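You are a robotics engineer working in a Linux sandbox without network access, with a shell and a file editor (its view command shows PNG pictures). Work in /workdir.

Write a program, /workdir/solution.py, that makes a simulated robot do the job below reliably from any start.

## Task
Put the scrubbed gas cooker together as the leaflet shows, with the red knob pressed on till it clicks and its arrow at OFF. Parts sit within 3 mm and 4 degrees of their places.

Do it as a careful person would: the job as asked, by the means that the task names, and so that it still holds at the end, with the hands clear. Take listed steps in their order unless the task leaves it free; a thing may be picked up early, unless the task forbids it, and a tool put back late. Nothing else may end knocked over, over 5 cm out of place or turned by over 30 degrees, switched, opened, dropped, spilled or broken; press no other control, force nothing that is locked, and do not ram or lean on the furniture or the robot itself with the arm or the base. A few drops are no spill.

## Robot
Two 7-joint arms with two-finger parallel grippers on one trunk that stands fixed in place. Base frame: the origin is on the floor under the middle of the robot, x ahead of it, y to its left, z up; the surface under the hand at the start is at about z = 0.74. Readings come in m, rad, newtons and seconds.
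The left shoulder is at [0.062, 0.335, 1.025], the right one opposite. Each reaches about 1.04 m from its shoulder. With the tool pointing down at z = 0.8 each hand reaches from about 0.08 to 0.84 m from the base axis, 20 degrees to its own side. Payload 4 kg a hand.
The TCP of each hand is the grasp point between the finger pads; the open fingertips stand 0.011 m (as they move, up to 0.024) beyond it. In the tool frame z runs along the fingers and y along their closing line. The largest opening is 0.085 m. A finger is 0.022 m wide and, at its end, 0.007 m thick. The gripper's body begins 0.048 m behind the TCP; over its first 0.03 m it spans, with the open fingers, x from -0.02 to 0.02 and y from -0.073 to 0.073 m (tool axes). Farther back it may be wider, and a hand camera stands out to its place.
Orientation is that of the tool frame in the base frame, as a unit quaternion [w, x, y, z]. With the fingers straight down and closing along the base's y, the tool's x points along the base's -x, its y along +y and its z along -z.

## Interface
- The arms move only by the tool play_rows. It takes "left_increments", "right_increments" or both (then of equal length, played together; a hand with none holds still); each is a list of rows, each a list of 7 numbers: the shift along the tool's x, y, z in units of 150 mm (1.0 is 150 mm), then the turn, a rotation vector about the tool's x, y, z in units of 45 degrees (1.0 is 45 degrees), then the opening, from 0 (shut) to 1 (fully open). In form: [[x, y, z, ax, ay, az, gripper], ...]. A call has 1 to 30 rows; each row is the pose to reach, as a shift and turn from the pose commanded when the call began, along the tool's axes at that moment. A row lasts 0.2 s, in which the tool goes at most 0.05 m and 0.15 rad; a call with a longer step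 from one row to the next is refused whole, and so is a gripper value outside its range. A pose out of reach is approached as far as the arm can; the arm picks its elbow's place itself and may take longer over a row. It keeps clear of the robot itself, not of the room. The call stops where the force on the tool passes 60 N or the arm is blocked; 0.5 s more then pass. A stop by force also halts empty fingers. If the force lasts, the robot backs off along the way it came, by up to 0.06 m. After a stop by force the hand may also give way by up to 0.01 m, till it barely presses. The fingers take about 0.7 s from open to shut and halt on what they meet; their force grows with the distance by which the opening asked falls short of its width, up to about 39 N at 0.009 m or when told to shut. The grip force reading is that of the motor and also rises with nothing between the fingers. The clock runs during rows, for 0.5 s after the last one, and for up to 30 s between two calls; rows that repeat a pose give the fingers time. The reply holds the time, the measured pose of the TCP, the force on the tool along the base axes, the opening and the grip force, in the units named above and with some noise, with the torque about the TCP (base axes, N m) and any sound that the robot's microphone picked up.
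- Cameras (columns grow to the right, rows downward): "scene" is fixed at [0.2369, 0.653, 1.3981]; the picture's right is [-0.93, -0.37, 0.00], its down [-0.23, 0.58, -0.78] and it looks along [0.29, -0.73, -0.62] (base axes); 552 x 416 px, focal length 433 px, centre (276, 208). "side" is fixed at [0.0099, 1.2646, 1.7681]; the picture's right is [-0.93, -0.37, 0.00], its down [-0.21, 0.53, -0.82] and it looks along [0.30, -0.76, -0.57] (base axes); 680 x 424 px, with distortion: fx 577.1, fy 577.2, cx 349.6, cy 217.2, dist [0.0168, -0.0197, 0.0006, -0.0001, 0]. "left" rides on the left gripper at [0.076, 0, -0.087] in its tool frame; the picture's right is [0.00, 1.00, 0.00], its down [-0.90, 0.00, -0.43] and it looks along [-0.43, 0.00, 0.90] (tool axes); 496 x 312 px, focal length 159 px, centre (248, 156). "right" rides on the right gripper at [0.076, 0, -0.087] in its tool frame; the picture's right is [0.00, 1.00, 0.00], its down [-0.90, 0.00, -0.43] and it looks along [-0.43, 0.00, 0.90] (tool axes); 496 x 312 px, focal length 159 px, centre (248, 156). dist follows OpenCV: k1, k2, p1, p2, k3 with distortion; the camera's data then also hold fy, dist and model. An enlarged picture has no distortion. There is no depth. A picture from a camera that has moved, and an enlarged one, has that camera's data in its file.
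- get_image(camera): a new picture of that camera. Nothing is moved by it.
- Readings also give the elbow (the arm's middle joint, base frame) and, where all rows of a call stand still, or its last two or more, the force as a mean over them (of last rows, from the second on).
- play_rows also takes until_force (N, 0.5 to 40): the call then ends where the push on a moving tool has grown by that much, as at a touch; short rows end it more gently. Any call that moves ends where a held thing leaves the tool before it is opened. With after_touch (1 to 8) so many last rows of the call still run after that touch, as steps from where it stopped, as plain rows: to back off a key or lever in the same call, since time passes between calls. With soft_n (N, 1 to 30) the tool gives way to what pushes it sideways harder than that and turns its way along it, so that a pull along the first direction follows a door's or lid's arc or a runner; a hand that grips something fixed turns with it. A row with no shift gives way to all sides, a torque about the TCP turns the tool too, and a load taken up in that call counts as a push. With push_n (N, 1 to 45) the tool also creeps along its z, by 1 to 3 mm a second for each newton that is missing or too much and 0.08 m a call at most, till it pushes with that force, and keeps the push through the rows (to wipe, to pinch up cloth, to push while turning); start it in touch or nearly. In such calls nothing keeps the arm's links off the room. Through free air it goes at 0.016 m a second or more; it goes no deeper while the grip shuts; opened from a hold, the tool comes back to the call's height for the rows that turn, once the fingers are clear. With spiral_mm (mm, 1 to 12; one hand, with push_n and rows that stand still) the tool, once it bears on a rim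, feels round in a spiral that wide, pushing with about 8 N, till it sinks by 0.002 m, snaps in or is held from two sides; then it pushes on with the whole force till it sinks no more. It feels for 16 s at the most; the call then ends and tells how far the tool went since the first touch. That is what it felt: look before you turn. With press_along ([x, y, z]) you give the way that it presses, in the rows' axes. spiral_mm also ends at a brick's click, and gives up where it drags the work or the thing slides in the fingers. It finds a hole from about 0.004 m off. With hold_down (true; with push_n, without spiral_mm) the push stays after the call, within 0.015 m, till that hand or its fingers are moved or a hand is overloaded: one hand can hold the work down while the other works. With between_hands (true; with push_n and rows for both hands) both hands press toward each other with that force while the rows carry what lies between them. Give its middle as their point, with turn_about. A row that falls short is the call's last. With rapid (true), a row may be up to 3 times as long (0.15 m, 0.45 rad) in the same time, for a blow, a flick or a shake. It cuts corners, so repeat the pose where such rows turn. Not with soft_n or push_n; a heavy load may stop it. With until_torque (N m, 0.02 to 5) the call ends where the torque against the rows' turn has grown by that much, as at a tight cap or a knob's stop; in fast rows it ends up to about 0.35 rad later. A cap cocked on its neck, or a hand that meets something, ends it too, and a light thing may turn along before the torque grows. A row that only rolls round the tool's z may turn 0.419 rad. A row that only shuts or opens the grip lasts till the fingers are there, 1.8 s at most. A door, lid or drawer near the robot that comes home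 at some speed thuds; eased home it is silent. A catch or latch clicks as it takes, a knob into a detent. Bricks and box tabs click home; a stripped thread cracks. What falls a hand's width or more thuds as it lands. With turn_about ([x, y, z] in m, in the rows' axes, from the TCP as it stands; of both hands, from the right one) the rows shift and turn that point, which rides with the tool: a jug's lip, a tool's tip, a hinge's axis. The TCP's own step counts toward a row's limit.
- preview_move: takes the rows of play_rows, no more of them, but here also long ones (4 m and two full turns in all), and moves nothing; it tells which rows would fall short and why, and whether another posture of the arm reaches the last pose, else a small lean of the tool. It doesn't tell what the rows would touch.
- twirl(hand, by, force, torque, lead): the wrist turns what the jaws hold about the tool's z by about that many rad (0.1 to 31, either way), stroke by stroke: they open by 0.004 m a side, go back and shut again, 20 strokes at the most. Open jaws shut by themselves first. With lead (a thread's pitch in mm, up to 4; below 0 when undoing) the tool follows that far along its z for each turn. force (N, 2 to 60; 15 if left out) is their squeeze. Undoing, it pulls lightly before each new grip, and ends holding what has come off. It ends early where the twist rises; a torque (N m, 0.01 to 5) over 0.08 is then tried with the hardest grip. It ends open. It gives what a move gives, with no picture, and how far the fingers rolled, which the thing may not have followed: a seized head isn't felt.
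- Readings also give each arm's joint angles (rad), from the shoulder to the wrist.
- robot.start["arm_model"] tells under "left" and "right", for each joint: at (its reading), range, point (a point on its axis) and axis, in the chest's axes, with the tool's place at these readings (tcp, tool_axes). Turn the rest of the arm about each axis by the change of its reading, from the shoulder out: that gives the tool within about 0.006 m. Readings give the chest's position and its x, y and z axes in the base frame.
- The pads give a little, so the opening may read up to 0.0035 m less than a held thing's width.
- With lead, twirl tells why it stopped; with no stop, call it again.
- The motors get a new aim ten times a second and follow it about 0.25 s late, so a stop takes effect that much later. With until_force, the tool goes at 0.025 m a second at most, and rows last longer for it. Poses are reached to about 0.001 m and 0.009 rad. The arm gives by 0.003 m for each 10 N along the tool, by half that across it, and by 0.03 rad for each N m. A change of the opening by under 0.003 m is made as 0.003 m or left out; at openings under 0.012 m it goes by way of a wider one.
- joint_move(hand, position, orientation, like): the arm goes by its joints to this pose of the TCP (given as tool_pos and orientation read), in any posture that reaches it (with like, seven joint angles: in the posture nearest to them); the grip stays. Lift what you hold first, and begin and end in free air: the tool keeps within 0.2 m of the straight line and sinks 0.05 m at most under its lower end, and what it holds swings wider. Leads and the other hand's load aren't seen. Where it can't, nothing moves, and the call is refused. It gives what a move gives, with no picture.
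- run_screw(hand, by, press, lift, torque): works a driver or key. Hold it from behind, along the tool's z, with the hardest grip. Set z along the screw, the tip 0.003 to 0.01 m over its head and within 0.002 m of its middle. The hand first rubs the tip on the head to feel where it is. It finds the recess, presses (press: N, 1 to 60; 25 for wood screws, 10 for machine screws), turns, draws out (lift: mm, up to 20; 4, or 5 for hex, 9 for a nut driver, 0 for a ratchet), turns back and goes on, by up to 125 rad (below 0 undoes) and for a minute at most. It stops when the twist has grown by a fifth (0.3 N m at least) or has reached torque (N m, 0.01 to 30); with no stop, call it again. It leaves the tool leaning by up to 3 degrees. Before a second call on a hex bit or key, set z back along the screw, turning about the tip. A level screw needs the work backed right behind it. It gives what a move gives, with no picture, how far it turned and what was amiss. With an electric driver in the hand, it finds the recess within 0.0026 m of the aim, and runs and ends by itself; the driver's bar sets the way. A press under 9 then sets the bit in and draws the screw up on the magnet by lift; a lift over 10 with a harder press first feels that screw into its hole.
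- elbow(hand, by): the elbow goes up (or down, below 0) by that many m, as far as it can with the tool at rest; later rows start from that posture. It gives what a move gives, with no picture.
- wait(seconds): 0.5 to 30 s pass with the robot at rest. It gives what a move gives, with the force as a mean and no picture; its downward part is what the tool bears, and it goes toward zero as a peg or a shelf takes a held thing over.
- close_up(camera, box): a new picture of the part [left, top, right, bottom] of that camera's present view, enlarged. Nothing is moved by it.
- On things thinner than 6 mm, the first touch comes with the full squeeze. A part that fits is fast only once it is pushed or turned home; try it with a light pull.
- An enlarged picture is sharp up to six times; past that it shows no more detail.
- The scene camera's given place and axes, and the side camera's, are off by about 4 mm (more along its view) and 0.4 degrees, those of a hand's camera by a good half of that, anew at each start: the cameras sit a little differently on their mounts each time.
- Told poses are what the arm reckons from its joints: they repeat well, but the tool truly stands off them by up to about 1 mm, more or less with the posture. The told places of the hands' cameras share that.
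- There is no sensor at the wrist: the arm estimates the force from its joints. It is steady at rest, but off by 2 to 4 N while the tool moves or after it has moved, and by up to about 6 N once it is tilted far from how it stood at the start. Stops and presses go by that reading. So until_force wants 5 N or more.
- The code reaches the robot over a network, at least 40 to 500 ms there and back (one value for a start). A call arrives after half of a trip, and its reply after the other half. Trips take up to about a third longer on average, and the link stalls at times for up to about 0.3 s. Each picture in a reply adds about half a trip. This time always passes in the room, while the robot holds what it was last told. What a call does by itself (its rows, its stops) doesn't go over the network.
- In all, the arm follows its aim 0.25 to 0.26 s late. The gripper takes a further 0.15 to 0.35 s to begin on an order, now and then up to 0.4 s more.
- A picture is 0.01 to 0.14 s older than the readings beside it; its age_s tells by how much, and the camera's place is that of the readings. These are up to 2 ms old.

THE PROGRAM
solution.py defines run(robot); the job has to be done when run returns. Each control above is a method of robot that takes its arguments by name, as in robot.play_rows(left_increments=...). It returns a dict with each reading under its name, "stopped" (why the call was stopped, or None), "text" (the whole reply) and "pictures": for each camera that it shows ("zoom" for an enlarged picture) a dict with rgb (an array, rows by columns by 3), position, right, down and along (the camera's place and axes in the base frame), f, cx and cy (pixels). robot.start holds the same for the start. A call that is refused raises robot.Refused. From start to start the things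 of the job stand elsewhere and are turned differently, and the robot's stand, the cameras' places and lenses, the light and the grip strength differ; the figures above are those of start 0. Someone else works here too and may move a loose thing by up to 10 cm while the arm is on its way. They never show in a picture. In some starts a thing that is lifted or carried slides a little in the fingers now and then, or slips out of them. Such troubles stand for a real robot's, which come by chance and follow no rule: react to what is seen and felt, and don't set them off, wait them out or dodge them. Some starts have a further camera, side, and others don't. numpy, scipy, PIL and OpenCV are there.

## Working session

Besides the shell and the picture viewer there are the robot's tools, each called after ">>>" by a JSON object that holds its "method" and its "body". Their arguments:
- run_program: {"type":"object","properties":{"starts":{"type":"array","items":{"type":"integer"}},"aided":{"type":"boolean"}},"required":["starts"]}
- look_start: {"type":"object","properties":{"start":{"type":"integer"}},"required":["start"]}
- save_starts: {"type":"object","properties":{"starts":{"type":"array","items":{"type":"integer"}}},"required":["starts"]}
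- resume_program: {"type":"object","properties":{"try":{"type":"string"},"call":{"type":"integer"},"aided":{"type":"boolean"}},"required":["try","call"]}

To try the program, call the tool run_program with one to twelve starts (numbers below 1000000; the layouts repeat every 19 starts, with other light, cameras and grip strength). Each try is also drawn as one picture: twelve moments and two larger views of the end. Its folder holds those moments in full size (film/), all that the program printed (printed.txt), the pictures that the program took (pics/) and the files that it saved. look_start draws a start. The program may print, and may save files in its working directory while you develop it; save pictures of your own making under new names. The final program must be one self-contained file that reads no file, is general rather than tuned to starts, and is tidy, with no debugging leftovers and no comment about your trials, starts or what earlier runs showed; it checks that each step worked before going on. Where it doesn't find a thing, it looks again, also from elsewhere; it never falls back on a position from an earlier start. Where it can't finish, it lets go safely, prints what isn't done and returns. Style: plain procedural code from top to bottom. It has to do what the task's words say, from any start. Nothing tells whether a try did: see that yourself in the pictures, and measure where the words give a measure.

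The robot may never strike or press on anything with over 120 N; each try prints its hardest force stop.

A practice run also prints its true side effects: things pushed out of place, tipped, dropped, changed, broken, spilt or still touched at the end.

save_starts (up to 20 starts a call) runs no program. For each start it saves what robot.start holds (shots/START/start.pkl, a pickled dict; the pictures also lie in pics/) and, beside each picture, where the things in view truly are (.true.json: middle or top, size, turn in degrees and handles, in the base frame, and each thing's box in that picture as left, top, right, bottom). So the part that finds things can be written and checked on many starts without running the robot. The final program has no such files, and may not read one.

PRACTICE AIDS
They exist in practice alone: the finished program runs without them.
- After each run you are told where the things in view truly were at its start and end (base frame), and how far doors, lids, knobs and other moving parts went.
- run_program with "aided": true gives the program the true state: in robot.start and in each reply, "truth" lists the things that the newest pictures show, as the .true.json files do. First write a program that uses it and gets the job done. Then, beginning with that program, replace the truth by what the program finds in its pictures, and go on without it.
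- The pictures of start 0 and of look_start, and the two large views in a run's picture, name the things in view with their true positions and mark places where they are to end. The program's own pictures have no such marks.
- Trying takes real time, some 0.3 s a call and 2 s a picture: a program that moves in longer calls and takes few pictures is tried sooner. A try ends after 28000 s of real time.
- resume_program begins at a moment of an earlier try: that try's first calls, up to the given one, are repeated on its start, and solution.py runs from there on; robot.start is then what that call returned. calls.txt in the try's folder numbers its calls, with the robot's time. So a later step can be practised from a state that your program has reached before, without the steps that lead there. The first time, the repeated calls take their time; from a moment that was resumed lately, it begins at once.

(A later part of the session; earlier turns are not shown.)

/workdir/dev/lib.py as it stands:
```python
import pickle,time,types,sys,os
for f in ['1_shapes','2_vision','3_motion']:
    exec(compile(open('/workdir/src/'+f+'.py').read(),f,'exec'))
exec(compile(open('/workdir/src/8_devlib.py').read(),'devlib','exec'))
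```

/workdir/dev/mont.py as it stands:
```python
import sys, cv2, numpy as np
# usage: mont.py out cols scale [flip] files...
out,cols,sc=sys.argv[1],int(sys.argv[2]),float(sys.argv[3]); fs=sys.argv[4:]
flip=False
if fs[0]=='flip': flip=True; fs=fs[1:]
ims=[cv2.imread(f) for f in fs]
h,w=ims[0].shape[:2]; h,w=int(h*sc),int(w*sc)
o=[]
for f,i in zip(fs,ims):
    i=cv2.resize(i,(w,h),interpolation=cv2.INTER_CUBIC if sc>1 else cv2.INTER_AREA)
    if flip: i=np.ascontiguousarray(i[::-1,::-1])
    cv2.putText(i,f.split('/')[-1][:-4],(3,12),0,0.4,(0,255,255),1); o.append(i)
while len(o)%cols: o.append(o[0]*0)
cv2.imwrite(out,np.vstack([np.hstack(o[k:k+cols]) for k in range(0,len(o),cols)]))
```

```bash
cd /workdir && cat src/5_assembly.py
```

```text
# ---------------------------------------------------------------- the parts, in the leaflet's order
# seat: where the part's foot belongs on the body; guide: what it is lined up with; engages: how deep it goes in;
# slack: a part that stands less high than this is in; loose: its seat does not centre it well enough.

PARTS = {
    "drip dish": dict(seat=(0, 0, 0), guide="body", engages=7, slack=3.3),
    "mixing tube": dict(seat=(0, 0, -30), guide="body", engages=37, slack=5),
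    "brass flame ring": dict(seat=(0, 0, 21), guide="mixing tube", engages=7, slack=3.2),
    "burner cap": dict(seat=(0, 0, 29.6), guide="brass flame ring", engages=10.4, slack=6.8),
    "pot stand": dict(seat=(0, 0, 0), guide="brass flame ring", engages=14, slack=5, loose=True),
    "tea pan ring": dict(seat=(0, 0, 58), guide="pot stand", engages=10, slack=4, loose=True),
    "red knob": dict(seat=(*SPINDLE, 0), guide="body", engages=11.7, slack=5),
}

# How each part is held to put it in place, and how one that has fallen over is taken by its foot instead.
# at: the gripped spot, ahead, aside and up, in a frame that is turned about the part's axis by one of the turns;
# depth: how far the fingertips reach past that spot; floor: height that they must stay above;
# lean, pitches: of the fingers, sideways and ahead; width, opening: of the fingers, on the part and round it;
# flat: the pads lie on flat faces, which squares the part to them.

HOLDS = {
    "drip dish": dict(at=(0, 71.9, 10.5), turns=[0], depth=3.3, floor=0, lean=27, pitches=[0], width=4, opening=13),
    "mixing tube": dict(at=(0, 0, 49), turns=[0], depth=9, floor=39, pitches=[-30, 0, 10, 20, 30],
                        width=55.5, opening=72),
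    "brass flame ring": dict(at=(0, 0, 11), turns=[0], depth=7.5, floor=2, pitches=[0, 10, 20, 30],
                             width=57.5, opening=72),
    "burner cap": dict(at=(0, 0, 13.5), turns=[0], depth=5.5, floor=6, pitches=[-30, -20, 0, 5, 10, 15, 20, 30],
                       width=39.5, opening=54),
    "pot stand": dict(at=(0, 60.2, 55.7), turns=[45], depth=13, floor=42, pitches=[0, 10, 20, 30],
                      width=53.7, opening=63),
    "tea pan ring": dict(at=(-21.5, 0, 6.5), turns=[60], depth=4.8, floor=1.2, pitches=[0, 5, 10, 15, 20, 25],
                         width=4, opening=12.5, flat=True),
    "red knob": dict(at=(0, 0, 20), turns=[90, -90], depth=6, floor=13.3, pitches=[-10, 0, 10, 15, 20, 25, 30],
                     width=10.1, opening=25, flat=True),
}
FROM_BELOW = range(60, 301, 15)
FOOT_HOLDS = {
    "mixing tube": dict(at=(0, 0, 14), turns=[0], depth=8, pitches=FROM_BELOW, width=30, opening=46),
    "brass flame ring": dict(at=(0, 0, 11), turns=[0], depth=4, pitches=FROM_BELOW, width=57.5, opening=72),
    "burner cap": dict(at=(0, 0, -2), turns=[0], depth=9.5, pitches=[90, 180, 270], width=20, opening=32),
    "red knob": dict(at=(0, 0, -1), turns=range(0, 360, 15), depth=8, pitches=FROM_BELOW, width=36, opening=50),
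}
PARKING = [(-70, -120, 0), (-92, 74, 0), (92, 74, 0)]   # spots on the cooker where a part can be gripped anew
MEETING = (470, 0, 1020)        # where one hand passes a part to the other
DETOUR = 12                     # cost of either of these, against that of an awkward pose
APPROACH = 40           # length of the last, straight way to a grip
TOUCH = 8               # force, in N, that counts as a touch


def seat_of(name):
    """The pose that a part has when it is in its place."""
    body, guide = things["body"], PARTS[name]["guide"]
    seat = frame(spin("z", yaw_of(body)), to_base(body, PARTS[name]["seat"]))
    if guide == "body":
        return seat
    return shifted(seat, things[guide][:3, 3] - to_base(body, PARTS[guide]["seat"]))


def is_seated(name):
    """Whether a part that has just been measured is in its place."""
    part, pose, shape = PARTS[name], things[name], SHAPES[name]
    if np.linalg.norm(pose[:3, 3] - seat_of(name)[:3, 3]) > 15:
        return False
    if part.get("loose"):
        locate(part["guide"])
    seat = seat_of(name)
    error = to_base(pose, shape["centre"]) - to_base(seat, shape["centre"])
    twist = abs(wrap(yaw_of(pose) - yaw_of(seat), shape["period"])) if shape["period"] else 0
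    return (np.hypot(*error[:2]) < (1.5 if part.get("loose") else 5) and -6 < error[2] < part["slack"]
            and tilt_of(pose) < 3 and twist < 3)


def alike(name, pose):
    """The poses in which a part looks just as it does in this one."""
    return [pose @ frame(spin("z", angle)) for angle in range(0, 360, SHAPES[name]["period"] or 15)]


# ---------------------------------------------------------------- picking up

def grips_of(hold):
    """The ways to apply a hold, as poses of the tool in the part's frame, each with its cost."""
    ahead, aside, height = hold["at"]
    for pitch in hold["pitches"]:
        depth, cost = hold["depth"], DETOUR
        if "floor" in hold:
            sine, cosine = np.sin(np.radians(abs(pitch))), np.cos(np.radians(pitch))
            depth, cost = min(depth, (height - hold["floor"] - 11 * sine) / cosine), (pitch / 26) ** 2
        for side in (1, -1) if aside else (1,):
            grip = frame(spin("x", -side * hold.get("lean", 0)) @ aim(0, pitch), (ahead, side * aside, height))
            for turn in hold["turns"]:
                yield frame(spin("z", turn)) @ backed_off(grip, finger_reach(hold["width"]) - depth), cost


def backed_off(tool, distance):
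    return shifted(tool, -distance * tool[:3, 2])


def effort(hand, tool, headroom):
    return max(strain(hand, tool), strain(hand, shifted(tool, headroom * UP)))


def lean_of(tool):
    return 180 - tilt_of(tool)


def clutter(name, hold, tool):
    """How much the latest pictures show of edges, such as a tray's rim, where the fingertips would come down."""
    shape, pose = SHAPES[name], things[name]
    half, tip = hold["opening"] / 2, finger_reach(hold["width"])
    points = to_base(tool, [(x, side * y, tip) for x in range(-12, 13, 2) for side in (1, -1)
                            for y in np.arange(half - 2, half + 13, 2)])
    if points[:, 2].min() > things["table"][2, 3] + 14:
        return 0
    points[:, 2] = things["table"][2, 3] + 11
    points = points[np.linalg.norm(points - pose[:3, 3], axis=1) > max(ring[1] for ring in shape["rings"]) + 2]
    shares = []
    for view in state["views"]:
        seen = in_sight(view, shape, pose, points, {}) & ~hidden_by(shape, pose, points, view["camera"][:3, 3], 3)
        shares += list(np.linalg.norm(sample(edge_field(view, 2), project(view, points[seen])), axis=1) > 0.4)
    return np.mean(shares) if shares else 0


def best_seat(hand, name, grip):
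    """Among a part's equal poses in its place, the easiest for this hand and grip, with its cost."""
    return min(((effort(hand, seat @ grip, 40), seat) for seat in alike(name, seat_of(name))), key=first_of)


def placing_cost(hand, name, grip):
    """The cost of bringing a part home in this grip; a small part can go by way of the parking spot."""
    return min(best_seat(hand, name, grip)[0], DETOUR if name in FOOT_HOLDS else np.inf)


def has_room(name, hold, pose, grip, margin):
    """Whether the open hand can come down to a grip past everything else, the ground and the part itself."""
    shape, opened, tool = SHAPES[name], hand_shape(hold["opening"]), pose @ grip
    near = all_but(name, "table")
    if clearance(shape, pose, {other: things[other] for other in on_cooker()}) < 3:
        near = all_but(name, "table", *on_cooker())
    return (footing(opened, tool)[2] > footing(shape, pose)[2] - 1.5 and clearance(opened, tool, all_but(name)) > -1
            and all(clearance(opened, backed_off(tool, back), near) > margin for back in (0, 20, APPROACH))
            and ("floor" in hold or gap_between(hand_shape(hold["width"] + 4), grip, shape, frame()) > 0.5))


def plan_grip(name):
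    """The hand, the hold and the grip that serve best both to pick a part up and to put it in its place."""
    options = []
    for hold in [holds[name] for holds in (HOLDS, FOOT_HOLDS) if name in holds]:
        for grip, grip_cost in grips_of(hold):
            poses = [pose for pose in alike(name, things[name]) if lean_of(pose @ grip) < 46]
            onward = {hand: placing_cost(hand, name, grip) if poses and "floor" in hold else 0 for hand in HANDS}
            for pose in poses:
                tool = pose @ grip
                failures = sum(np.abs(tool - other)[:3, :3].max() < 0.4 and np.linalg.norm((tool - other)[:3, 3]) < 30
                               for other in state["failed grips"])
                cost = grip_cost + (lean_of(tool) / 40) ** 2 + 20 * clutter(name, hold, tool) + 3 * failures
                options += [(cost + effort(hand, tool, 70) + onward[hand], hand, hold, pose, grip) for hand in HANDS]
    options = sorted((option for option in options if option[0] < np.inf), key=first_of)
    for limit, margin in ((DETOUR, 8), (DETOUR, 2), (np.inf, 8), (np.inf, 2), (np.inf, -1)):
        for cost, hand, hold, pose, grip in options:
            if cost < limit and has_room(name, hold, pose, grip, margin):
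                things[name] = pose
                return hand, hold, grip
    raise RuntimeError(f"there is no way to grip the {name}")


def close_on(hand, name, hold, tool):
    """Bring the open fingers the last, straight way to a grip and shut them on the part."""
    settle(hand, backed_off(tool, 22), 0.6)
    state["failed grips"].append(tool)
    move(hand, tool, 3, until_force=TOUCH)
    if np.linalg.norm(tool_pose(hand)[:3, 3] - tool[:3, 3]) > 2.5:
        move(hand, backed_off(tool, APPROACH), 6)
        raise RuntimeError(f"the fingers met something beside the {name}")
    set_opening(hand, 0)
    if abs(width_of(hand) - hold["width"]) > 2.5:
        set_opening(hand, hold["opening"])
        move(hand, backed_off(tool, APPROACH), 6)
        raise RuntimeError(f"the fingers did not close properly on the {name}")
    state["failed grips"].pop()


def note_load(hand, name, hold, grip, home):
    """Remember what a hand holds, how, and where it can be put back."""
    state[hand]["load"] = {"name": name, "hold": hold, "width": width_of(hand), "sure": True,
                           "pose": np.linalg.inv(grip), "home": home}


def pick_up(name):
    """Grip a part that has just been measured, and give the hand that holds it."""
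    hand, hold, grip = plan_grip(name)
    use(hand)
    travel(hand, backed_off(things[name] @ grip, APPROACH), hold["opening"])
    pose, quality = measure(look_at(hand, name, things[name], 10), SHAPES[name], things[name],
                            (3, 3, 0.3, 0.01, 0.01, 3), all_but(name))
    if quality < CONFIRMED:
        raise RuntimeError(f"the {name} is no longer where it was")
    things[name] = pose
    close_on(hand, name, hold, pose @ grip)
    note_load(hand, name, hold, grip, things.pop(name))
    move(hand, shifted(tool_pose(hand), 18 * UP), 6)
    measure_load(hand)
    return hand


def plan_handover(giver):
    """The giver's pose at the meeting point, and the turn of its part and the grip by which the other takes it."""
    load, taker, options = state[giver]["load"], other_hand(giver), []
    name = load["name"]
    rotations = [spin("x", -SIDE[giver] * lean) @ aim(SIDE[giver] * heading)
                 for lean in (30, 50, 70, 90) for heading in range(-60, 91, 30)]
    meetings = [frame(rotation, MEETING - rotation @ load["pose"][:3, 3]) for rotation in rotations]
    giving = hand_shape(load["hold"]["opening"]), hand_shape(load["hold"]["width"])
    for grip, grip_cost in grips_of(HOLDS[name]):
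        cost = grip_cost + placing_cost(taker, name, grip)
        for turn in alike(name, frame()):
            taking = load["pose"] @ turn @ grip
            gap = min(gap_between(hand_shape(HOLDS[name]["opening"]), backed_off(taking, back), shape, frame())
                      for back in (0, 15) for shape in giving)
            for meeting in meetings if gap > 1.5 else ():
                tool = meeting @ taking
                if lean_of(tool) < 100 and -SIDE[taker] * tool[1, 2] > 0.5 and SIDE[taker] * twist_of(tool) > -80:
                    total = cost + strain(giver, meeting) + strain(taker, tool) + max(8 - gap, 0)
                    options.append((total, meeting, turn, grip))
    if not options or min(options, key=first_of)[0] == np.inf:
        raise RuntimeError(f"there is no way to pass the {name} to the other hand")
    return min(options, key=first_of)[1:]


def hand_over(giver):
    """Turn a part that is held by its foot the right way up, by passing it to the other hand. Gives that hand."""
    load, taker = state[giver]["load"], other_hand(giver)
    name, (meeting, turn, grip) = load["name"], plan_handover(giver)
    travel(giver, meeting)
    measure_load(giver)
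    pose = tool_pose(giver) @ load["pose"] @ turn
    travel(taker, backed_off(pose @ grip, 3 * APPROACH), HOLDS[name]["opening"])
    close_on(taker, name, HOLDS[name], pose @ grip)
    note_load(taker, name, HOLDS[name], grip, None)
    state[taker]["load"]["home"] = parking_pose(taker)
    let_go(giver, 3 * APPROACH)
    use(taker)
    measure_load(taker)
    return taker


def parking_pose(hand):
    """The easiest pose in which to stand the held part on a parking spot, turned as nearly right as can be."""
    load, options = state[hand]["load"], []
    for spot in PARKING:
        for turn in range(-180, 180, 15):
            pose = frame(spin("z", yaw_of(things["body"]) + turn), to_base(things["body"], spot))
            tool = pose @ np.linalg.inv(load["pose"])
            gap = clearance(hand_shape(load["hold"]["opening"]), tool, all_but("body"), 25)
            askew = (turn / 60) ** 2 if SHAPES[load["name"]]["period"] else 0
            options.append((effort(hand, tool, 40) + ((25 - gap) / 8) ** 2 + askew, pose))
    return min(options, key=first_of)[1]


# ---------------------------------------------------------------- putting in place

def measure_load(hand):
    """Measure how the part sits in the fingers, where it may have slid or turned."""
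    load, tool = state[hand]["load"], tool_pose(hand)
    shape, pose = SHAPES[load["name"]], tool @ load["pose"]
    wobble = 0.1 if load["hold"].get("flat") else 1.5
    pose, quality = measure(look_at(hand, load["name"], pose, 12), shape, pose, (3, 1.5, 4, wobble, 3, wobble), {},
                            tool[:3, :3], tries=60)
    load["sure"] = quality > CONFIRMED
    if not load["sure"]:
        raise RuntimeError(f"the {load['name']} does not sit in the fingers as it should")
    load["pose"] = np.linalg.inv(tool) @ pose


def tool_over_seat(hand, height):
    """The pose of the tool that holds its part this high above the seat, turned as the hand stands now."""
    load = state[hand]["load"]
    return shifted(load["seat"], height * UP) @ np.linalg.inv(load["pose"])


def guide_spot(name):
    """Centre and radius of the close picture of its guide by which a part is lined up."""
    guide = PARTS[name]["guide"]
    return min(((to_base(things[guide], centre), radius) for centre, radius in SHAPES[guide]["spots"]),
               key=lambda spot: np.linalg.norm(spot[0] - seat_of(name)[:3, 3]))


def staging_pose(hand):
    """A pose close to the seat from which the camera sees the guide past the held part."""
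    load, options = state[hand]["load"], []
    name, guide = load["name"], PARTS[load["name"]]["guide"]
    centre, radius = guide_spot(name)
    for back in (0, 25, 50, 75):
        tool = tool_over_seat(hand, PARTS[name]["engages"] + 10)
        tool = shifted(tool, -back * spin("z", bearing(tool[:3, 0]))[:, 0])
        while hand_clearance(hand, tool) < 9:
            tool = shifted(tool, 5 * UP)
        view, counts = planned_view(hand, tool), []
        for others in ({**all_but(guide), name: tool @ load["pose"]}, {}):
            points, _ = visible_edges(view, SHAPES[guide], things[guide], others)
            counts.append((np.linalg.norm(points - centre, axis=1) < radius).sum())
        options.append((back / 200 - counts[0] / (counts[1] + 1) + strain(hand, tool) / 20, tool))
    return min(options, key=first_of)[1]


def measure_guide(hand):
    """Measure the seat with the camera that also measures the held part, so that its errors cancel."""
    load = state[hand]["load"]
    name, guide = load["name"], PARTS[load["name"]]["guide"]
    centre, radius = guide_spot(name)
    others = {**all_but(guide), name: tool_pose(hand) @ load["pose"]}
    pose, quality = measure([look(hand, centre, radius + 8)], SHAPES[guide], things[guide],
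                            (3, 3, 0.5, 0.01, 0.01, 0.01), others)
    if quality < CONFIRMED:
        raise RuntimeError(f"the {guide} is no longer where it was")
    note(guide, pose)
    load["seat"][:3, 3] = seat_of(name)[:3, 3]


def height_over_seat(hand):
    load = state[hand]["load"]
    return to_base(tool_pose(hand), load["pose"][:3, 3])[2] - load["seat"][2, 3]


def press(hand, force, **options):
    """Push the held part straight down."""
    tool = tool_pose(hand)
    play(hand, [tool] * 10, push_n=force, press_along=(-UP @ tool[:3, :3]).tolist(), **options)


def lower_into_seat(hand):
    """Line the held part up over its seat and lower it by feel. Tells whether it went home."""
    name = state[hand]["load"]["name"]
    part = PARTS[name]
    travel(hand, tool_over_seat(hand, part["engages"] + 9))
    measure_load(hand)
    settle(hand, tool_over_seat(hand, part["engages"] + 5), 0.4)
    state["clicked"] = False
    if not move(hand, tool_over_seat(hand, 4), 2, until_force=TOUCH):
        move(hand, tool_over_seat(hand, -3), 2, until_force=TOUCH)
    if height_over_seat(hand) > max(part["slack"], part["engages"] / 2):
        press(hand, 10, spiral_mm=3)
    if name != "red knob":
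        return height_over_seat(hand) < part["slack"]
    for force in (20, 30, 40):
        if not state["clicked"] and height_over_seat(hand) < part["engages"] - 3:
            press(hand, force)
    return state["clicked"]


def let_go(hand, distance=APPROACH):
    """Open the fingers and draw them straight back."""
    load, state[hand]["load"] = state[hand]["load"], None
    set_opening(hand, load["hold"]["opening"])
    move(hand, backed_off(tool_pose(hand), distance), 6)


def put_in_place(hand):
    """Put the held part into its seat, or onto the parking spot if this grip cannot take it there."""
    load = state[hand]["load"]
    name = load["name"]
    cost, load["seat"] = best_seat(hand, name, np.linalg.inv(load["pose"]))
    if cost > DETOUR and name in FOOT_HOLDS:
        load["home"] = parking_pose(hand)
        return set_down(hand)
    for _ in range(3):
        travel(hand, staging_pose(hand))
        measure_load(hand)
        measure_guide(hand)
        if lower_into_seat(hand):
            things[name] = load["seat"]
            return let_go(hand)
        move(hand, tool_over_seat(hand, PARTS[name]["engages"] + 10), 5)
    raise RuntimeError(f"the {name} does not go into its seat")


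def set_down(hand):
    """Put a held part down where it may be left, giving it more room if it has shifted in the fingers."""
    load = state[hand]["load"]
    home = load["home"] @ np.linalg.inv(load["pose"])
    if np.hypot(*(home - tool_pose(hand))[:2, 3]) > 25:
        room = 25 if load["sure"] else 25 + SHAPES[load["name"]]["radius"]
        move(hand, shifted(tool_pose(hand), room * UP), 8)
        travel(hand, shifted(home, room * UP), margin=room)
    move(hand, shifted(tool_pose(hand), (home[2, 3] - 3 - tool_pose(hand)[2, 3]) * UP), 3, until_force=TOUCH)
    things[load["name"]] = tool_pose(hand) @ load["pose"]
    let_go(hand)


def clear_hands():
    """Set down whatever is still held, note where anything fell, and lift both hands off the work."""
    state["reading"] = state["robot"].wait(seconds=1.5)
    for hand in sorted(HANDS, key=lambda hand: bool(state[hand]["load"])):
        load = state[hand]["load"]
        if state[hand]["twisted"]:
            unfold(hand)
        if load and width_of(hand) > 1.5:
            use(hand)
            set_down(hand)
        elif load:
            name, state[hand]["load"] = load["name"], None
            below, seat = on_ground(to_base(tool_pose(hand), load["pose"][None, :3, 3]))[0], seat_of(name)
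            things[name] = frame(spin("z", yaw_of(tool_pose(hand) @ load["pose"])), below)
            if np.hypot(*(below - seat[:3, 3])[:2]) < 8:
                things[name][2, 3] = seat[2, 3]
        if hand_clearance(hand, tool_pose(hand)) < 20:
            move(hand, backed_off(tool_pose(hand), APPROACH), 6)


def fit_part(name):
    """Get one part into its place, starting afresh after any mishap."""
    troubled = False
    for _ in range(10):
        try:
            if troubled:
                clear_hands()
                locate("body")
            troubled = False
            locate(name)
            if is_seated(name):
                things[name][2, 3] = seat_of(name)[2, 3]
                return state["fitted"].append(name)
            hand = pick_up(name)
            if state[hand]["load"]["hold"] is HOLDS[name]:
                put_in_place(hand)
            elif name == "red knob":
                set_down(hand_over(hand))       # its arrow is looked for once it stands upright
            else:
                put_in_place(hand_over(hand))
        except (RuntimeError, state["robot"].Refused) as trouble:
            print(f"{name}: {trouble}")
            troubled = True
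    raise RuntimeError(f"giving up on the {name}")


def assemble():
    for hand in HANDS:
        unfold(hand)
    survey()
    for name in PARTS:
        fit_part(name)


def withdraw():
    for hand in HANDS:
        travel(hand, resting_pose(hand))


def run(robot):
    state.update({"robot": robot, "reading": robot.start, "fitted": [], "failed grips": [], "clicked": False})
    things.clear()
    things["table"] = frame(position=(0, 0, TABLE_HEIGHT))
    for hand in HANDS:
        get_ready(hand)
    for stage in (assemble, clear_hands, withdraw):
        try:
            stage()
        except (RuntimeError, robot.Refused) as trouble:
            print(trouble)
    missing = [name for name in PARTS if name not in state["fitted"]]
    print("Not in place: " + ", ".join(missing) if missing else "The cooker is assembled.")
```

```bash
cd /workdir && cat src/8_devlib.py src/9_log.py; cat dev/ev.sh dev/stat.py dev/stat2.py dev/t_insp.py dev/build_drop.sh; ls dev runs | head -150
```

```text
TN={'body':'small cooker body','drip dish':'drip dish','mixing tube':'mixing tube','brass flame ring':'brass flame ring','burner cap':'burner cap','pot stand':'black pot stand','tea pan ring':'tea pan ring','red knob':'red flame knob'}
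HH={'drip dish':7,'mixing tube':28.3,'brass flame ring':9.5,'burner cap':8.3,'pot stand':34,'tea pan ring':5,'red knob':13}
def true_pose(truth,name):
    for t in truth:
        if t['name']==TN[name]:
            c=1000*np.array(t['centre']);R=spin('z',t['yaw'])
            if name=='body': return frame(R,c+R@np.array([0,17.5,30]))
            return frame(R,c-UP*HH[name])
def overlay(view,items,scale=2,others={}):
    im=((view['image']/100)**2*255).clip(0,255).astype(np.uint8)[...,::-1]
    im=cv2.resize(im,None,fx=scale,fy=scale,interpolation=cv2.INTER_CUBIC)
    for k,(shape,pose) in enumerate(items):
        shape=SHAPES[shape] if isinstance(shape,str) else shape
        p,_=visible_edges(view,shape,pose,others)
        for u in (project(view,p)+.5)*scale-.5:
            cv2.circle(im,(int(round(u[0]*8)),int(round(u[1]*8))),6,[(0,255,0),(255,0,255),(0,255,255)][k%3],-1,cv2.LINE_AA,3)
    return im
def sheet(ims,cols,path):
    ims=list(ims)
    while len(ims)%cols: ims.append(ims[0]*0)
    cv2.imwrite(path,np.vstack([np.hstack(ims[k:k+cols]) for k in range(0,len(ims),cols)]))


# ======== development logging
import pickle, traceback, sys, time as _t
np.set_printoptions(precision=1,suppress=True,linewidth=220)
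_log=open('log.txt','w'); _truth={}; _ims=[]; _fits=[]
def L(*a): print('%6.1f'%state['reading']['time'],*a,file=_log,flush=True)
class Spy:
    def __init__(s,r): s.r=r; s.start=r.start; s.Refused=r.Refused; s.n=0
    def __getattr__(s,k):
        f=getattr(s.r,k)
        def g(**kw):
            s.n+=1
            r=f(**kw)
            _moved=False
            for t in r.get('truth') or []:
                o=_truth.get(t['name'])
                held=[state[h]['load']['name'] for h in HANDS if state.get(h) and state[h]['load']]
                if o and t['name'] not in [TN[x] for x in held] and not (_moved and t['name'] in [TN[x] for x in state['fitted']]) and (np.abs(np.subtract(o['centre'],t['centre'])).max()>0.0025 or abs(o['tilt']-t['tilt'])>2):
                    _moved|=t['name']==TN['body']; L('   #%d TRUTH MOVED'%s.n,t['name'],o['centre'],'->',t['centre'],'yaw',o['yaw'],t['yaw'],'tilt',t['tilt'])
                _truth[t['name']]=t
                for h in HANDS:
                    ld=state.get(h) and state[h]['load']
                    if ld and TN[ld['name']]==t['name'] and h+'_tool_pos' in r:
                        w,x,y,z=r[h+'_orientation']; c=Rotation.from_quat([x,y,z,w]).inv().apply(1000*(np.array(t['centre'])-r[h+'_tool_pos']))
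                        if 'tc' in ld and np.abs(c-ld['tc']).max()>2.5: L('   #%d SLID'%s.n,ld['name'],c-ld['tc'],'tilt',t['tilt'],'z',t['foot_top_z'],r[h+'_width'])
                        ld['tc']=c
            if 'left the tool' in (r.get('stopped') or ''): L('   DROP',[(state[h]['load']['name'],r[h+'_tool_pos'],_truth[TN[state[h]['load']['name']]]) for h in HANDS if state[h]['load']])
            if 'short' in r['text'] or 'out of reach' in r['text']: L('   #%d SHORT'%s.n,[x[:400] for x in r['text'].splitlines() if 'short' in x or 'reach' in x],[(r[h+'_joint angles'],r[h+'_elbow'],r[h+'_tool_pos']) for h in HANDS if h+'_increments' in kw])
            s.last=r
            heard=[x for x in r['text'].splitlines() if 'heard' in x]
            if r.get('stopped') or heard: L('   #%d'%s.n,k,{a:b for a,b in kw.items() if 'incr' not in a and a!='press_along'},'STOP:',(r.get('stopped') or '')[:100],heard, [r[h+'_wrist_force'] for h in HANDS if h+'_increments' in kw])
            return r
        return g
def _err(name,pose):
    T=true_pose(list(_truth.values()),name)
    if T is None: return ''
    if name=='body': d=pose[:3,3]-T[:3,3]
    else: d=to_base(pose,UP*HH[name])-(T[:3,3]+UP*HH[name])
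    return 'err %s yaw %.1f ttilt %s'%(d,wrap(yaw_of(pose)-yaw_of(T),SHAPES[name]['period'] or 1e-9),_truth[TN[name]]['tilt'])
_fit=fit; _measure=measure
def fit(*a,**k):
    r=_fit(*a,**k); who=sys._getframe(1).f_code.co_name
    return _logfit(who,*r,*a[:5]) if who=='calibrate' else r
def measure(*a,**k):
    who=sys._getframe(1).f_code.co_name; r=_measure(*a,**k)
    return r if who=='refine' else _logfit(who,*r,*a[:5])
def _logfit(who,p,q,views,shape,pose,spread,others):
    name=([n for n in SHAPES if SHAPES[n] is shape]+['tips'])[0]
    c=shape['centre']
    L('  fit#%d'%len(_ims),who,views[-1]['hand'],name,'q=%.2f'%q,to_base(p,c),'moved',to_base(p,c)-to_base(pose,c),'%.1f'%Rotation.from_matrix(p[:3,:3]@pose[:3,:3].T).magnitude().__mul__(57.3),'tilt %.1f'%tilt_of(p),_err(name,p) if name in TN else '')
    im=overlay(views[-1],[(shape,p)],1,others); cv2.putText(im,'%d %s %s %.2f'%(len(_ims),who,name,q),(3,14),0,.5,(0,255,255),1)
    cv2.imwrite('f%03d.jpg'%len(_ims),im,[1,88]); _ims.append(1)
    vs=[{k:(v if k!='image' else np.round((v/100)**2*255).astype(np.uint8)) for k,v in w.items() if k in('hand','tool','camera','f','centre','size','image')} for w in views]
    _fits.append(dict(who=who,name=name,views=vs,width=width_of(views[-1]['hand']),pose=pose,out=p,q=q,spread=spread,others=dict(others),colour=state[views[-1]['hand']].get('table colour'),truth=_truth.get(TN.get(name))))
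    return p,q
def _trace(fn,after=None):
    f=globals()[fn]
    def g(*a,**k):
        try: r=f(*a,**k)
        except RuntimeError as e:
            L('!! #%d'%state['robot'].n,fn,e); raise
        L('#%d'%state['robot'].n,fn,[x for x in a if isinstance(x,str)],after(r,*a) if after else (r if isinstance(r,(bool,str,np.bool_)) else ''))
        return r
    globals()[fn]=g
def _g(r,name):
    t=things[name]@r[2]; return r[0],'direct' if 'floor' in r[1] else 'FOOT','twist %.0f lean %.0f pitch %.0f'%(twist_of(t),180-tilt_of(t),lean_of(r[2])),'clutter %.2f'%clutter(name,r[1],t)
_trace('plan_grip',_g); _trace('pick_up',lambda r,n:'width %.1f force %s'%(width_of(r),state['reading'][r+'_finger_force'])); _trace('put_in_place'); _trace('locate'); _trace('clear_hands')
_trace('lower_into_seat',lambda r,h:(r,'height %.1f'%height_over_seat(h),'off',to_base(tool_pose(h),state[h]['load']['pose'][:3,3])[:2]-state[h]['load']['seat'][:2,3]))
_trace('settle',lambda r,h,g,w:tool_pose(h)[:3,3]-g[:3,3])
_trace('is_seated',lambda r,n:(r,to_base(things[n],SHAPES[n]['centre'])-to_base(seat_of(n),SHAPES[n]['centre']),'tilt %.1f'%tilt_of(things[n])))
_trace('staging_pose',lambda r,h:r[:3,3]-tool_over_seat(h,0)[:3,3])
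_trace('candidates',lambda r,*a:[(p[:3,3].round(),round(tilt_of(p))) for p in r[:3]])
_trace('plan_handover',lambda r,h:[('twist %.0f lean %.0f'%(twist_of(t),lean_of(t))) for t in (r[0],r[0]@state[h]['load']['pose']@r[1]@r[2])]); _trace('unfold'); _trace('hand_over'); _trace('set_down')
def _agreed(p,sides,name,options):
    if p is None: _logfit('NOT agreed',options[0],0,sides[0],SHAPES[name],options[0],(2.5,)*6,all_but(name)); return 'none'
    for vs in sides: _logfit('inspect',p,_fit(vs,SHAPES[name],p,(2,2,2,.01,.01,1),all_but(name),np.eye(3),REACHES[2:])[1],vs,SHAPES[name],p,(2.5,)*6,all_but(name))
_ap=agreed_pose
def agreed_pose(*a): r=_ap(*a); _agreed(r,*a); return r
_so=set_opening
def set_opening(hand,o):
    if o==0: e=tool_pose(hand)[:3,3]-state['failed grips'][-1][:3,3]; f=state['reading'][hand+'_wrist_force']
    _so(hand,o)
    if o==0: L('  close: off',e,f,'->',tool_pose(hand)[:3,3]-state['failed grips'][-1][:3,3],state['reading'][hand+'_wrist_force'])
_run=run
def run(robot):
    t=_t.time()
    try: _run(Spy(robot))
    except Exception: L(traceback.format_exc()); print('CRASH',traceback.format_exc()[-300:])
    L('real %.0f s cpu %.0f'%(_t.time()-t,_t.process_time())); pickle.dump(_fits,open('fits.pkl','wb'))
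#!/bin/bash
# events of a run
for d in "$@"; do echo "== $d $(tail -1 $d/log.txt)"; grep -E "SLID|DROP|TRUTH|!!|Error|left the tool|limit|blocked|spiral" $d/log.txt | grep -v "burner cap.*0.852\]" | cut -c1-${W:-170} | head -${N:-14}; done
exec(open('/workdir/dev/tum.py').read())
import re
for d in sorted(sum((glob.glob('/workdir/runs/'+a+'*') for a in sys.argv[1:]),[])):
    try: F=pickle.load(open(d+'/fits.pkl','rb'))
    except Exception: continue
    T={e['name']:e['truth'] for e in F if e['truth']}
    if 'red knob' not in T or 'body' not in T: continue
    B=true_pose([T['body']],'body'); msg=d.split('/')[-1].ljust(14)
    for n in TN:
        if n=='body' or n not in T: continue
        c=1000*np.array(T[n]['centre'])-to_base(B,(*SPINDLE,0) if n=='red knob' else (0,0,0))
        per=SHAPES[n]['period']; 
        msg+=' %s %.1f'%(n.split()[-1][:4],np.hypot(*c[:2]))+('/%+.0f'%wrap(T[n]['yaw']-T['body']['yaw'],per) if per else '')
    offs=re.findall(r"'off', array\(\[([^]]*)\]",open(d+'/log.txt').read())
    print(msg,'| off',' '.join('%.1f'%np.hypot(*eval(o)) for o in offs))
exec(open('/workdir/dev/tum.py').read())
R={}
for d in sorted(sum((glob.glob('/workdir/runs/'+a+'*') for a in sys.argv[1:]),[])):
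    try: F=pickle.load(open(d+'/fits.pkl','rb'))
    except Exception: continue
    T={e['name']:e['truth'] for e in F if e['truth']}
    if 'red knob' not in T or 'body' not in T: continue
    B=frame(spin('z',T['body']['yaw']),1000*np.array(T['body']['centre']))
    for n in list(TN)[1:]:
        c=to_local(B,1000*np.array(T[n]['centre']))[:2]-(SPINDLE if n=='red knob' else (0,0))
        if np.abs(c-(0,17)).max()<8: R.setdefault(n,[]).append(c)
for n,r in R.items():
    r=np.array(r); print(n,len(r),'mean',r.mean(0),'sd',r.std(0),'max r from (0,17)',np.sort(np.linalg.norm(r-(0,17),axis=1))[-4:])
exec(open('/workdir/dev/tum.py').read())
exec(compile(open('/workdir/src/4_finding.py').read(),'find','exec'))
state['fitted']=[]; ims=[]
def cases(args):
    for a in args:
        if ':' in a:
            run,k=a.split(':'); F=load(run); e,f=F[int(k)],F[int(k)+1]
            yield a,e['name'],e['truth'],e['others'],[views_of(e),views_of(f)]
        else:
            for e in tumbles():
                if a in e['name'] and e['truth']['tilt']>5: yield e['run'],e['name'],e['truth'],e['things'],[[unpack(e,v)] for v in e['views']]
for a,name,truth,others,sides in cases(sys.argv[1:]):
    things.clear(); things.update(others); t=time.time(); sh=SHAPES[name]; c=1000*np.array(truth['centre'])
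    pose=resting_poses(sh,(0,0),on_ground(c[None]+(4,-5,0))[0],400)[0]; opts=[]
    for vs in sides:
        opts+=readings_of(vs,name,pose)
        if opts: pose=opts[0]
    p=agreed_pose(sides,name,opts)
    if p is None: print(a,'-> NONE',[round(tilt_of(o)) for o in opts]); p=pose
    else: print(a,name,'->',to_base(p,UP*HH[name])-c,'tilt %.0f/%d'%(tilt_of(p),truth['tilt']),'q %.2f %.2f'%tuple(refine(vs,name,p)[1] for vs in sides),'%.0fs'%(time.time()-t),flush=True)
    for vs in sides: ims.append(overlay(vs[0],[(sh,p)],1,all_but(name))[:,80:-80])
sheet(ims[:20],4,'/workdir/dev/m.png')
#!/bin/bash
cd /workdir; (cat src/[1-5]_*.py src/8_devlib.py src/9_log.py; echo "DROP=$1"; cat dev/x_drop.py) > solution.py; python3 -c "import ast;ast.parse(open('solution.py').read())" && wc -l solution.py
dev:
9_collect.py
arm.py
base0.py
build_drop.sh
ev.sh
fing.py
ik.py
lib.py
m.png
m2.png
mont.py
o
refit.py
shapefit.py
stat.py
stat2.py
sub.py
survey.py
t1.py
t_arrow.py
t_bend.py
t_cap.py
t_dbg.py
t_hook.py
t_insp.py
t_meas.py
t_plan.py
t_search.py
t_tube.py
t_tum.py
tri.py
tum.py
x_drop.py
x_lift.py
x_short.py
x_tumble.py

runs:
002_start0
003_start0
004_start0
005_start0
006_start0
007_start0
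008_start11
008_start16
008_start17
008_start3
008_start6
009_start0
010_start0
010_start17
011_start17
012_start17
013_start17
014_start1
014_start17
014_start2
014_start3
015_start10
015_start11
015_start12
015_start13
015_start16
015_start17
015_start4
015_start5
015_start6
015_start7
015_start8
015_start9
016_start0
016_start1
016_start2
016_start3
016_start4
016_start6
016_start7
016_start8
017_start0
017_start17
017_start4
017_start9
018_start0
019_start1
019_start12
019_start4
019_start5
020_start0
020_start10
020_start14
020_start15
020_start17
020_start18
020_start3
020_start9
021_start10
021_start19
021_start20
021_start21
021_start22
021_start23
021_start24
021_start25
021_start26
021_start27
021_start28
021_start29
```

View /workdir/start0/pics/000_scene.png

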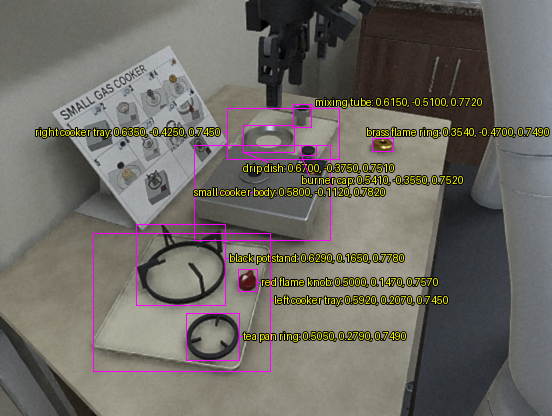

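```bash
cd /workdir && grep -nE "dish" runs/021_start25/log.txt | cut -c1-220 | head -40; ls runs/021_start25 | head -20; ls shots | tr '\n' ' '; cat dev/tum.py
```

```text
6:  20.5 #9 candidates ['drip dish'] [(array([ 724., -326.,  742.]), 0), (array([678., 190., 741.]), 0), (array([665., 209., 742.]), 0)]
16:  72.1   fit#4 inspect right drip dish q=0.72 [ 721.9 -325.6  750.2] moved [0. 0. 0.] 0.0 tilt 0.0 err [ 1.9 -0.6 -1. ] yaw -0.0 ttilt 0
17:  72.1   fit#5 inspect right drip dish q=0.85 [ 721.9 -325.6  750.2] moved [0. 0. 0.] 0.0 tilt 0.0 err [ 1.9 -0.6 -1. ] yaw -0.0 ttilt 0
18:  72.1 #20 locate ['drip dish'] 
19:  72.1 #20 is_seated ['drip dish'] (False, array([  58.4, -265.7,  -67.6]), 'tilt 0.0')
20:  72.1 #20 plan_grip ['drip dish'] ('right', 'direct', 'twist 46 lean 27 pitch 27', 'clutter 0.03')
21:  83.6   fit#6 pick_up right drip dish q=0.78 [ 721.8 -324.9  750. ] moved [-0.1  0.7 -0.2] 0.0 tilt 0.0 err [ 1.8  0.1 -1.2] yaw -0.0 ttilt 0
24:  93.3   fit#7 measure_load right drip dish q=0.72 [ 722.7 -323.5  767.4] moved [ 0.9  0.5 -0.2] 0.7 tilt 0.6 err [ 2.7 -1.6 -1.8] yaw 0.0 ttilt 0
25:  93.3 #32 pick_up ['drip dish'] width 4.4 force 26.1
27: 101.3   fit#8 measure_load right drip dish q=0.84 [663.4 -58.6 836.2] moved [-0.4  1.1  0.8] 1.2 tilt 1.1 err [ 1.4 -0.6  0. ] yaw -0.0 ttilt 1
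29: 104.8   fit#10 measure_load right drip dish q=0.84 [663.3 -59.3 833.1] moved [-0.4 -0.3 -0.2] 0.7 tilt 0.1 err [ 1.3 -0.3 -1.1] yaw -0.0 ttilt 0
33: 125.7   fit#11 inspect right drip dish q=0.67 [663.4 -58.2 816.4] moved [0. 0. 0.] 0.0 tilt 3.3 err [ 0.4 -0.3 -2.8] yaw 0.0 ttilt 0
34: 125.7   fit#12 inspect right drip dish q=0.61 [663.4 -58.2 816.4] moved [0. 0. 0.] 0.0 tilt 3.3 err [ 0.4 -0.3 -2.8] yaw 0.0 ttilt 0
35: 125.7 #52 locate ['drip dish'] 
36: 125.7 #52 is_seated ['drip dish'] (np.False_, array([-0.2,  1.1, -0.8]), 'tilt 3.3')
37: 125.7 #52 plan_grip ['drip dish'] ('right', 'direct', 'twist -3 lean 25 pitch 27', 'clutter 0.00')
38: 137.4   fit#13 pick_up right drip dish q=0.38 [663.  -54.9 816.4] moved [-0.4  3.3  0. ] 1.3 tilt 3.3 err [ 0.   3.1 -2.8] yaw -0.0 ttilt 0
39: 137.4 !! #54 pick_up the drip dish is no longer where it was
44: 160.4   fit#16 inspect right drip dish q=0.63 [663.5 -59.1 816.6] moved [0. 0. 0.] 0.0 tilt 2.8 err [ 0.5 -1.1 -2.6] yaw -0.0 ttilt 0
45: 160.4   fit#17 inspect right drip dish q=0.59 [663.5 -59.1 816.6] moved [0. 0. 0.] 0.0 tilt 2.8 err [ 0.5 -1.1 -2.6] yaw -0.0 ttilt 0
46: 160.4 #66 locate ['drip dish'] 
47: 160.4 #66 is_seated ['drip dish'] (True, array([ 0.1,  0.7, -1. ]), 'tilt 2.8')
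calls.txt
f000.jpg
f001.jpg
f002.jpg
f003.jpg
f004.jpg
f005.jpg
f006.jpg
f007.jpg
f008.jpg
f009.jpg
f010.jpg
f011.jpg
f012.jpg
f013.jpg
f014.jpg
f015.jpg
f016.jpg
f017.jpg
f018.jpg
0 1 10 11 12 13 14 15 16 17 18 2 3 4 5 6 7 8 9 exec(open('/workdir/dev/refit.py').read().split("if __name__")[0])
import glob
def tumbles():
    out=[]
    for f in sorted(glob.glob('/workdir/runs/*/tumble.pkl')):
        for e in pickle.load(open(f,'rb')): e['run']=f.split('/')[-2]; out.append(e)
    return out
def unpack(e,v):
    v=dict(v); v['image']=100*np.sqrt(v['image'].astype(np.float32)/255); v['gripper']=hand_shape(e['width']); state[v['hand']]={'table colour':e['colour']}; return v
```

```bash
cd /workdir && cat dev/refit.py; python3 dev/mont.py dev/m.png 2 1.5 runs/021_start25/f011.jpg runs/021_start25/f012.jpg runs/021_start25/f016.jpg runs/021_start25/f017.jpg
```

```text
exec(open('/workdir/dev/lib.py').read())
np.set_printoptions(precision=1,suppress=True,linewidth=200)
def load(run): return pickle.load(open(f'/workdir/runs/{run}/fits.pkl','rb'))
def views_of(e,last=False):
    vs=[]
    for v in e['views'][-(2 if e['name']=='body' and e['who']=='inspect' else 1):] if last else e['views']:
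        v=dict(v); v['image']=100*np.sqrt(v['image'].astype(np.float32)/255); v['gripper']=hand_shape(e['width']); vs.append(v)
        state[v['hand']]={'table colour':e['colour']}
    return vs
def terr(e,p):
    t=e['truth']
    if not t: return np.zeros(3)
    T=true_pose([t],e['name'])
    if e['name']=='body': return p[:3,3]-T[:3,3]
    return to_base(p,UP*HH[e['name']])-(T[:3,3]+UP*HH[e['name']])
if __name__=='__main__':
    F=load(sys.argv[1]); ims=[]
    for k in map(int,sys.argv[2:]):
        e=F[k]; vs=views_of(e,True); sh=SHAPES[e['name']]; t=time.time()
        p,q=measure(vs,sh,e['pose'],e['spread'],e['others'],vs[-1]['tool'][:3,:3] if e['who']=='measure_load' else np.eye(3))
        print(k,e['who'],e['name'],'q %.2f -> %.2f'%(e['q'],q),terr(e,e['out']),terr(e,p),'tilt %.1f -> %.1f'%(tilt_of(e['out']),tilt_of(p)),e['truth'] and e['truth']['tilt'],'%.1fs'%(time.time()-t))
        im=overlay(vs[-1],[(sh,p)],1,e['others']); cv2.putText(im,'%d %.2f'%(k,q),(3,14),0,.5,(0,255,255),1); ims.append(im)
    sheet(ims[:15],3,'/workdir/dev/m.png')
```

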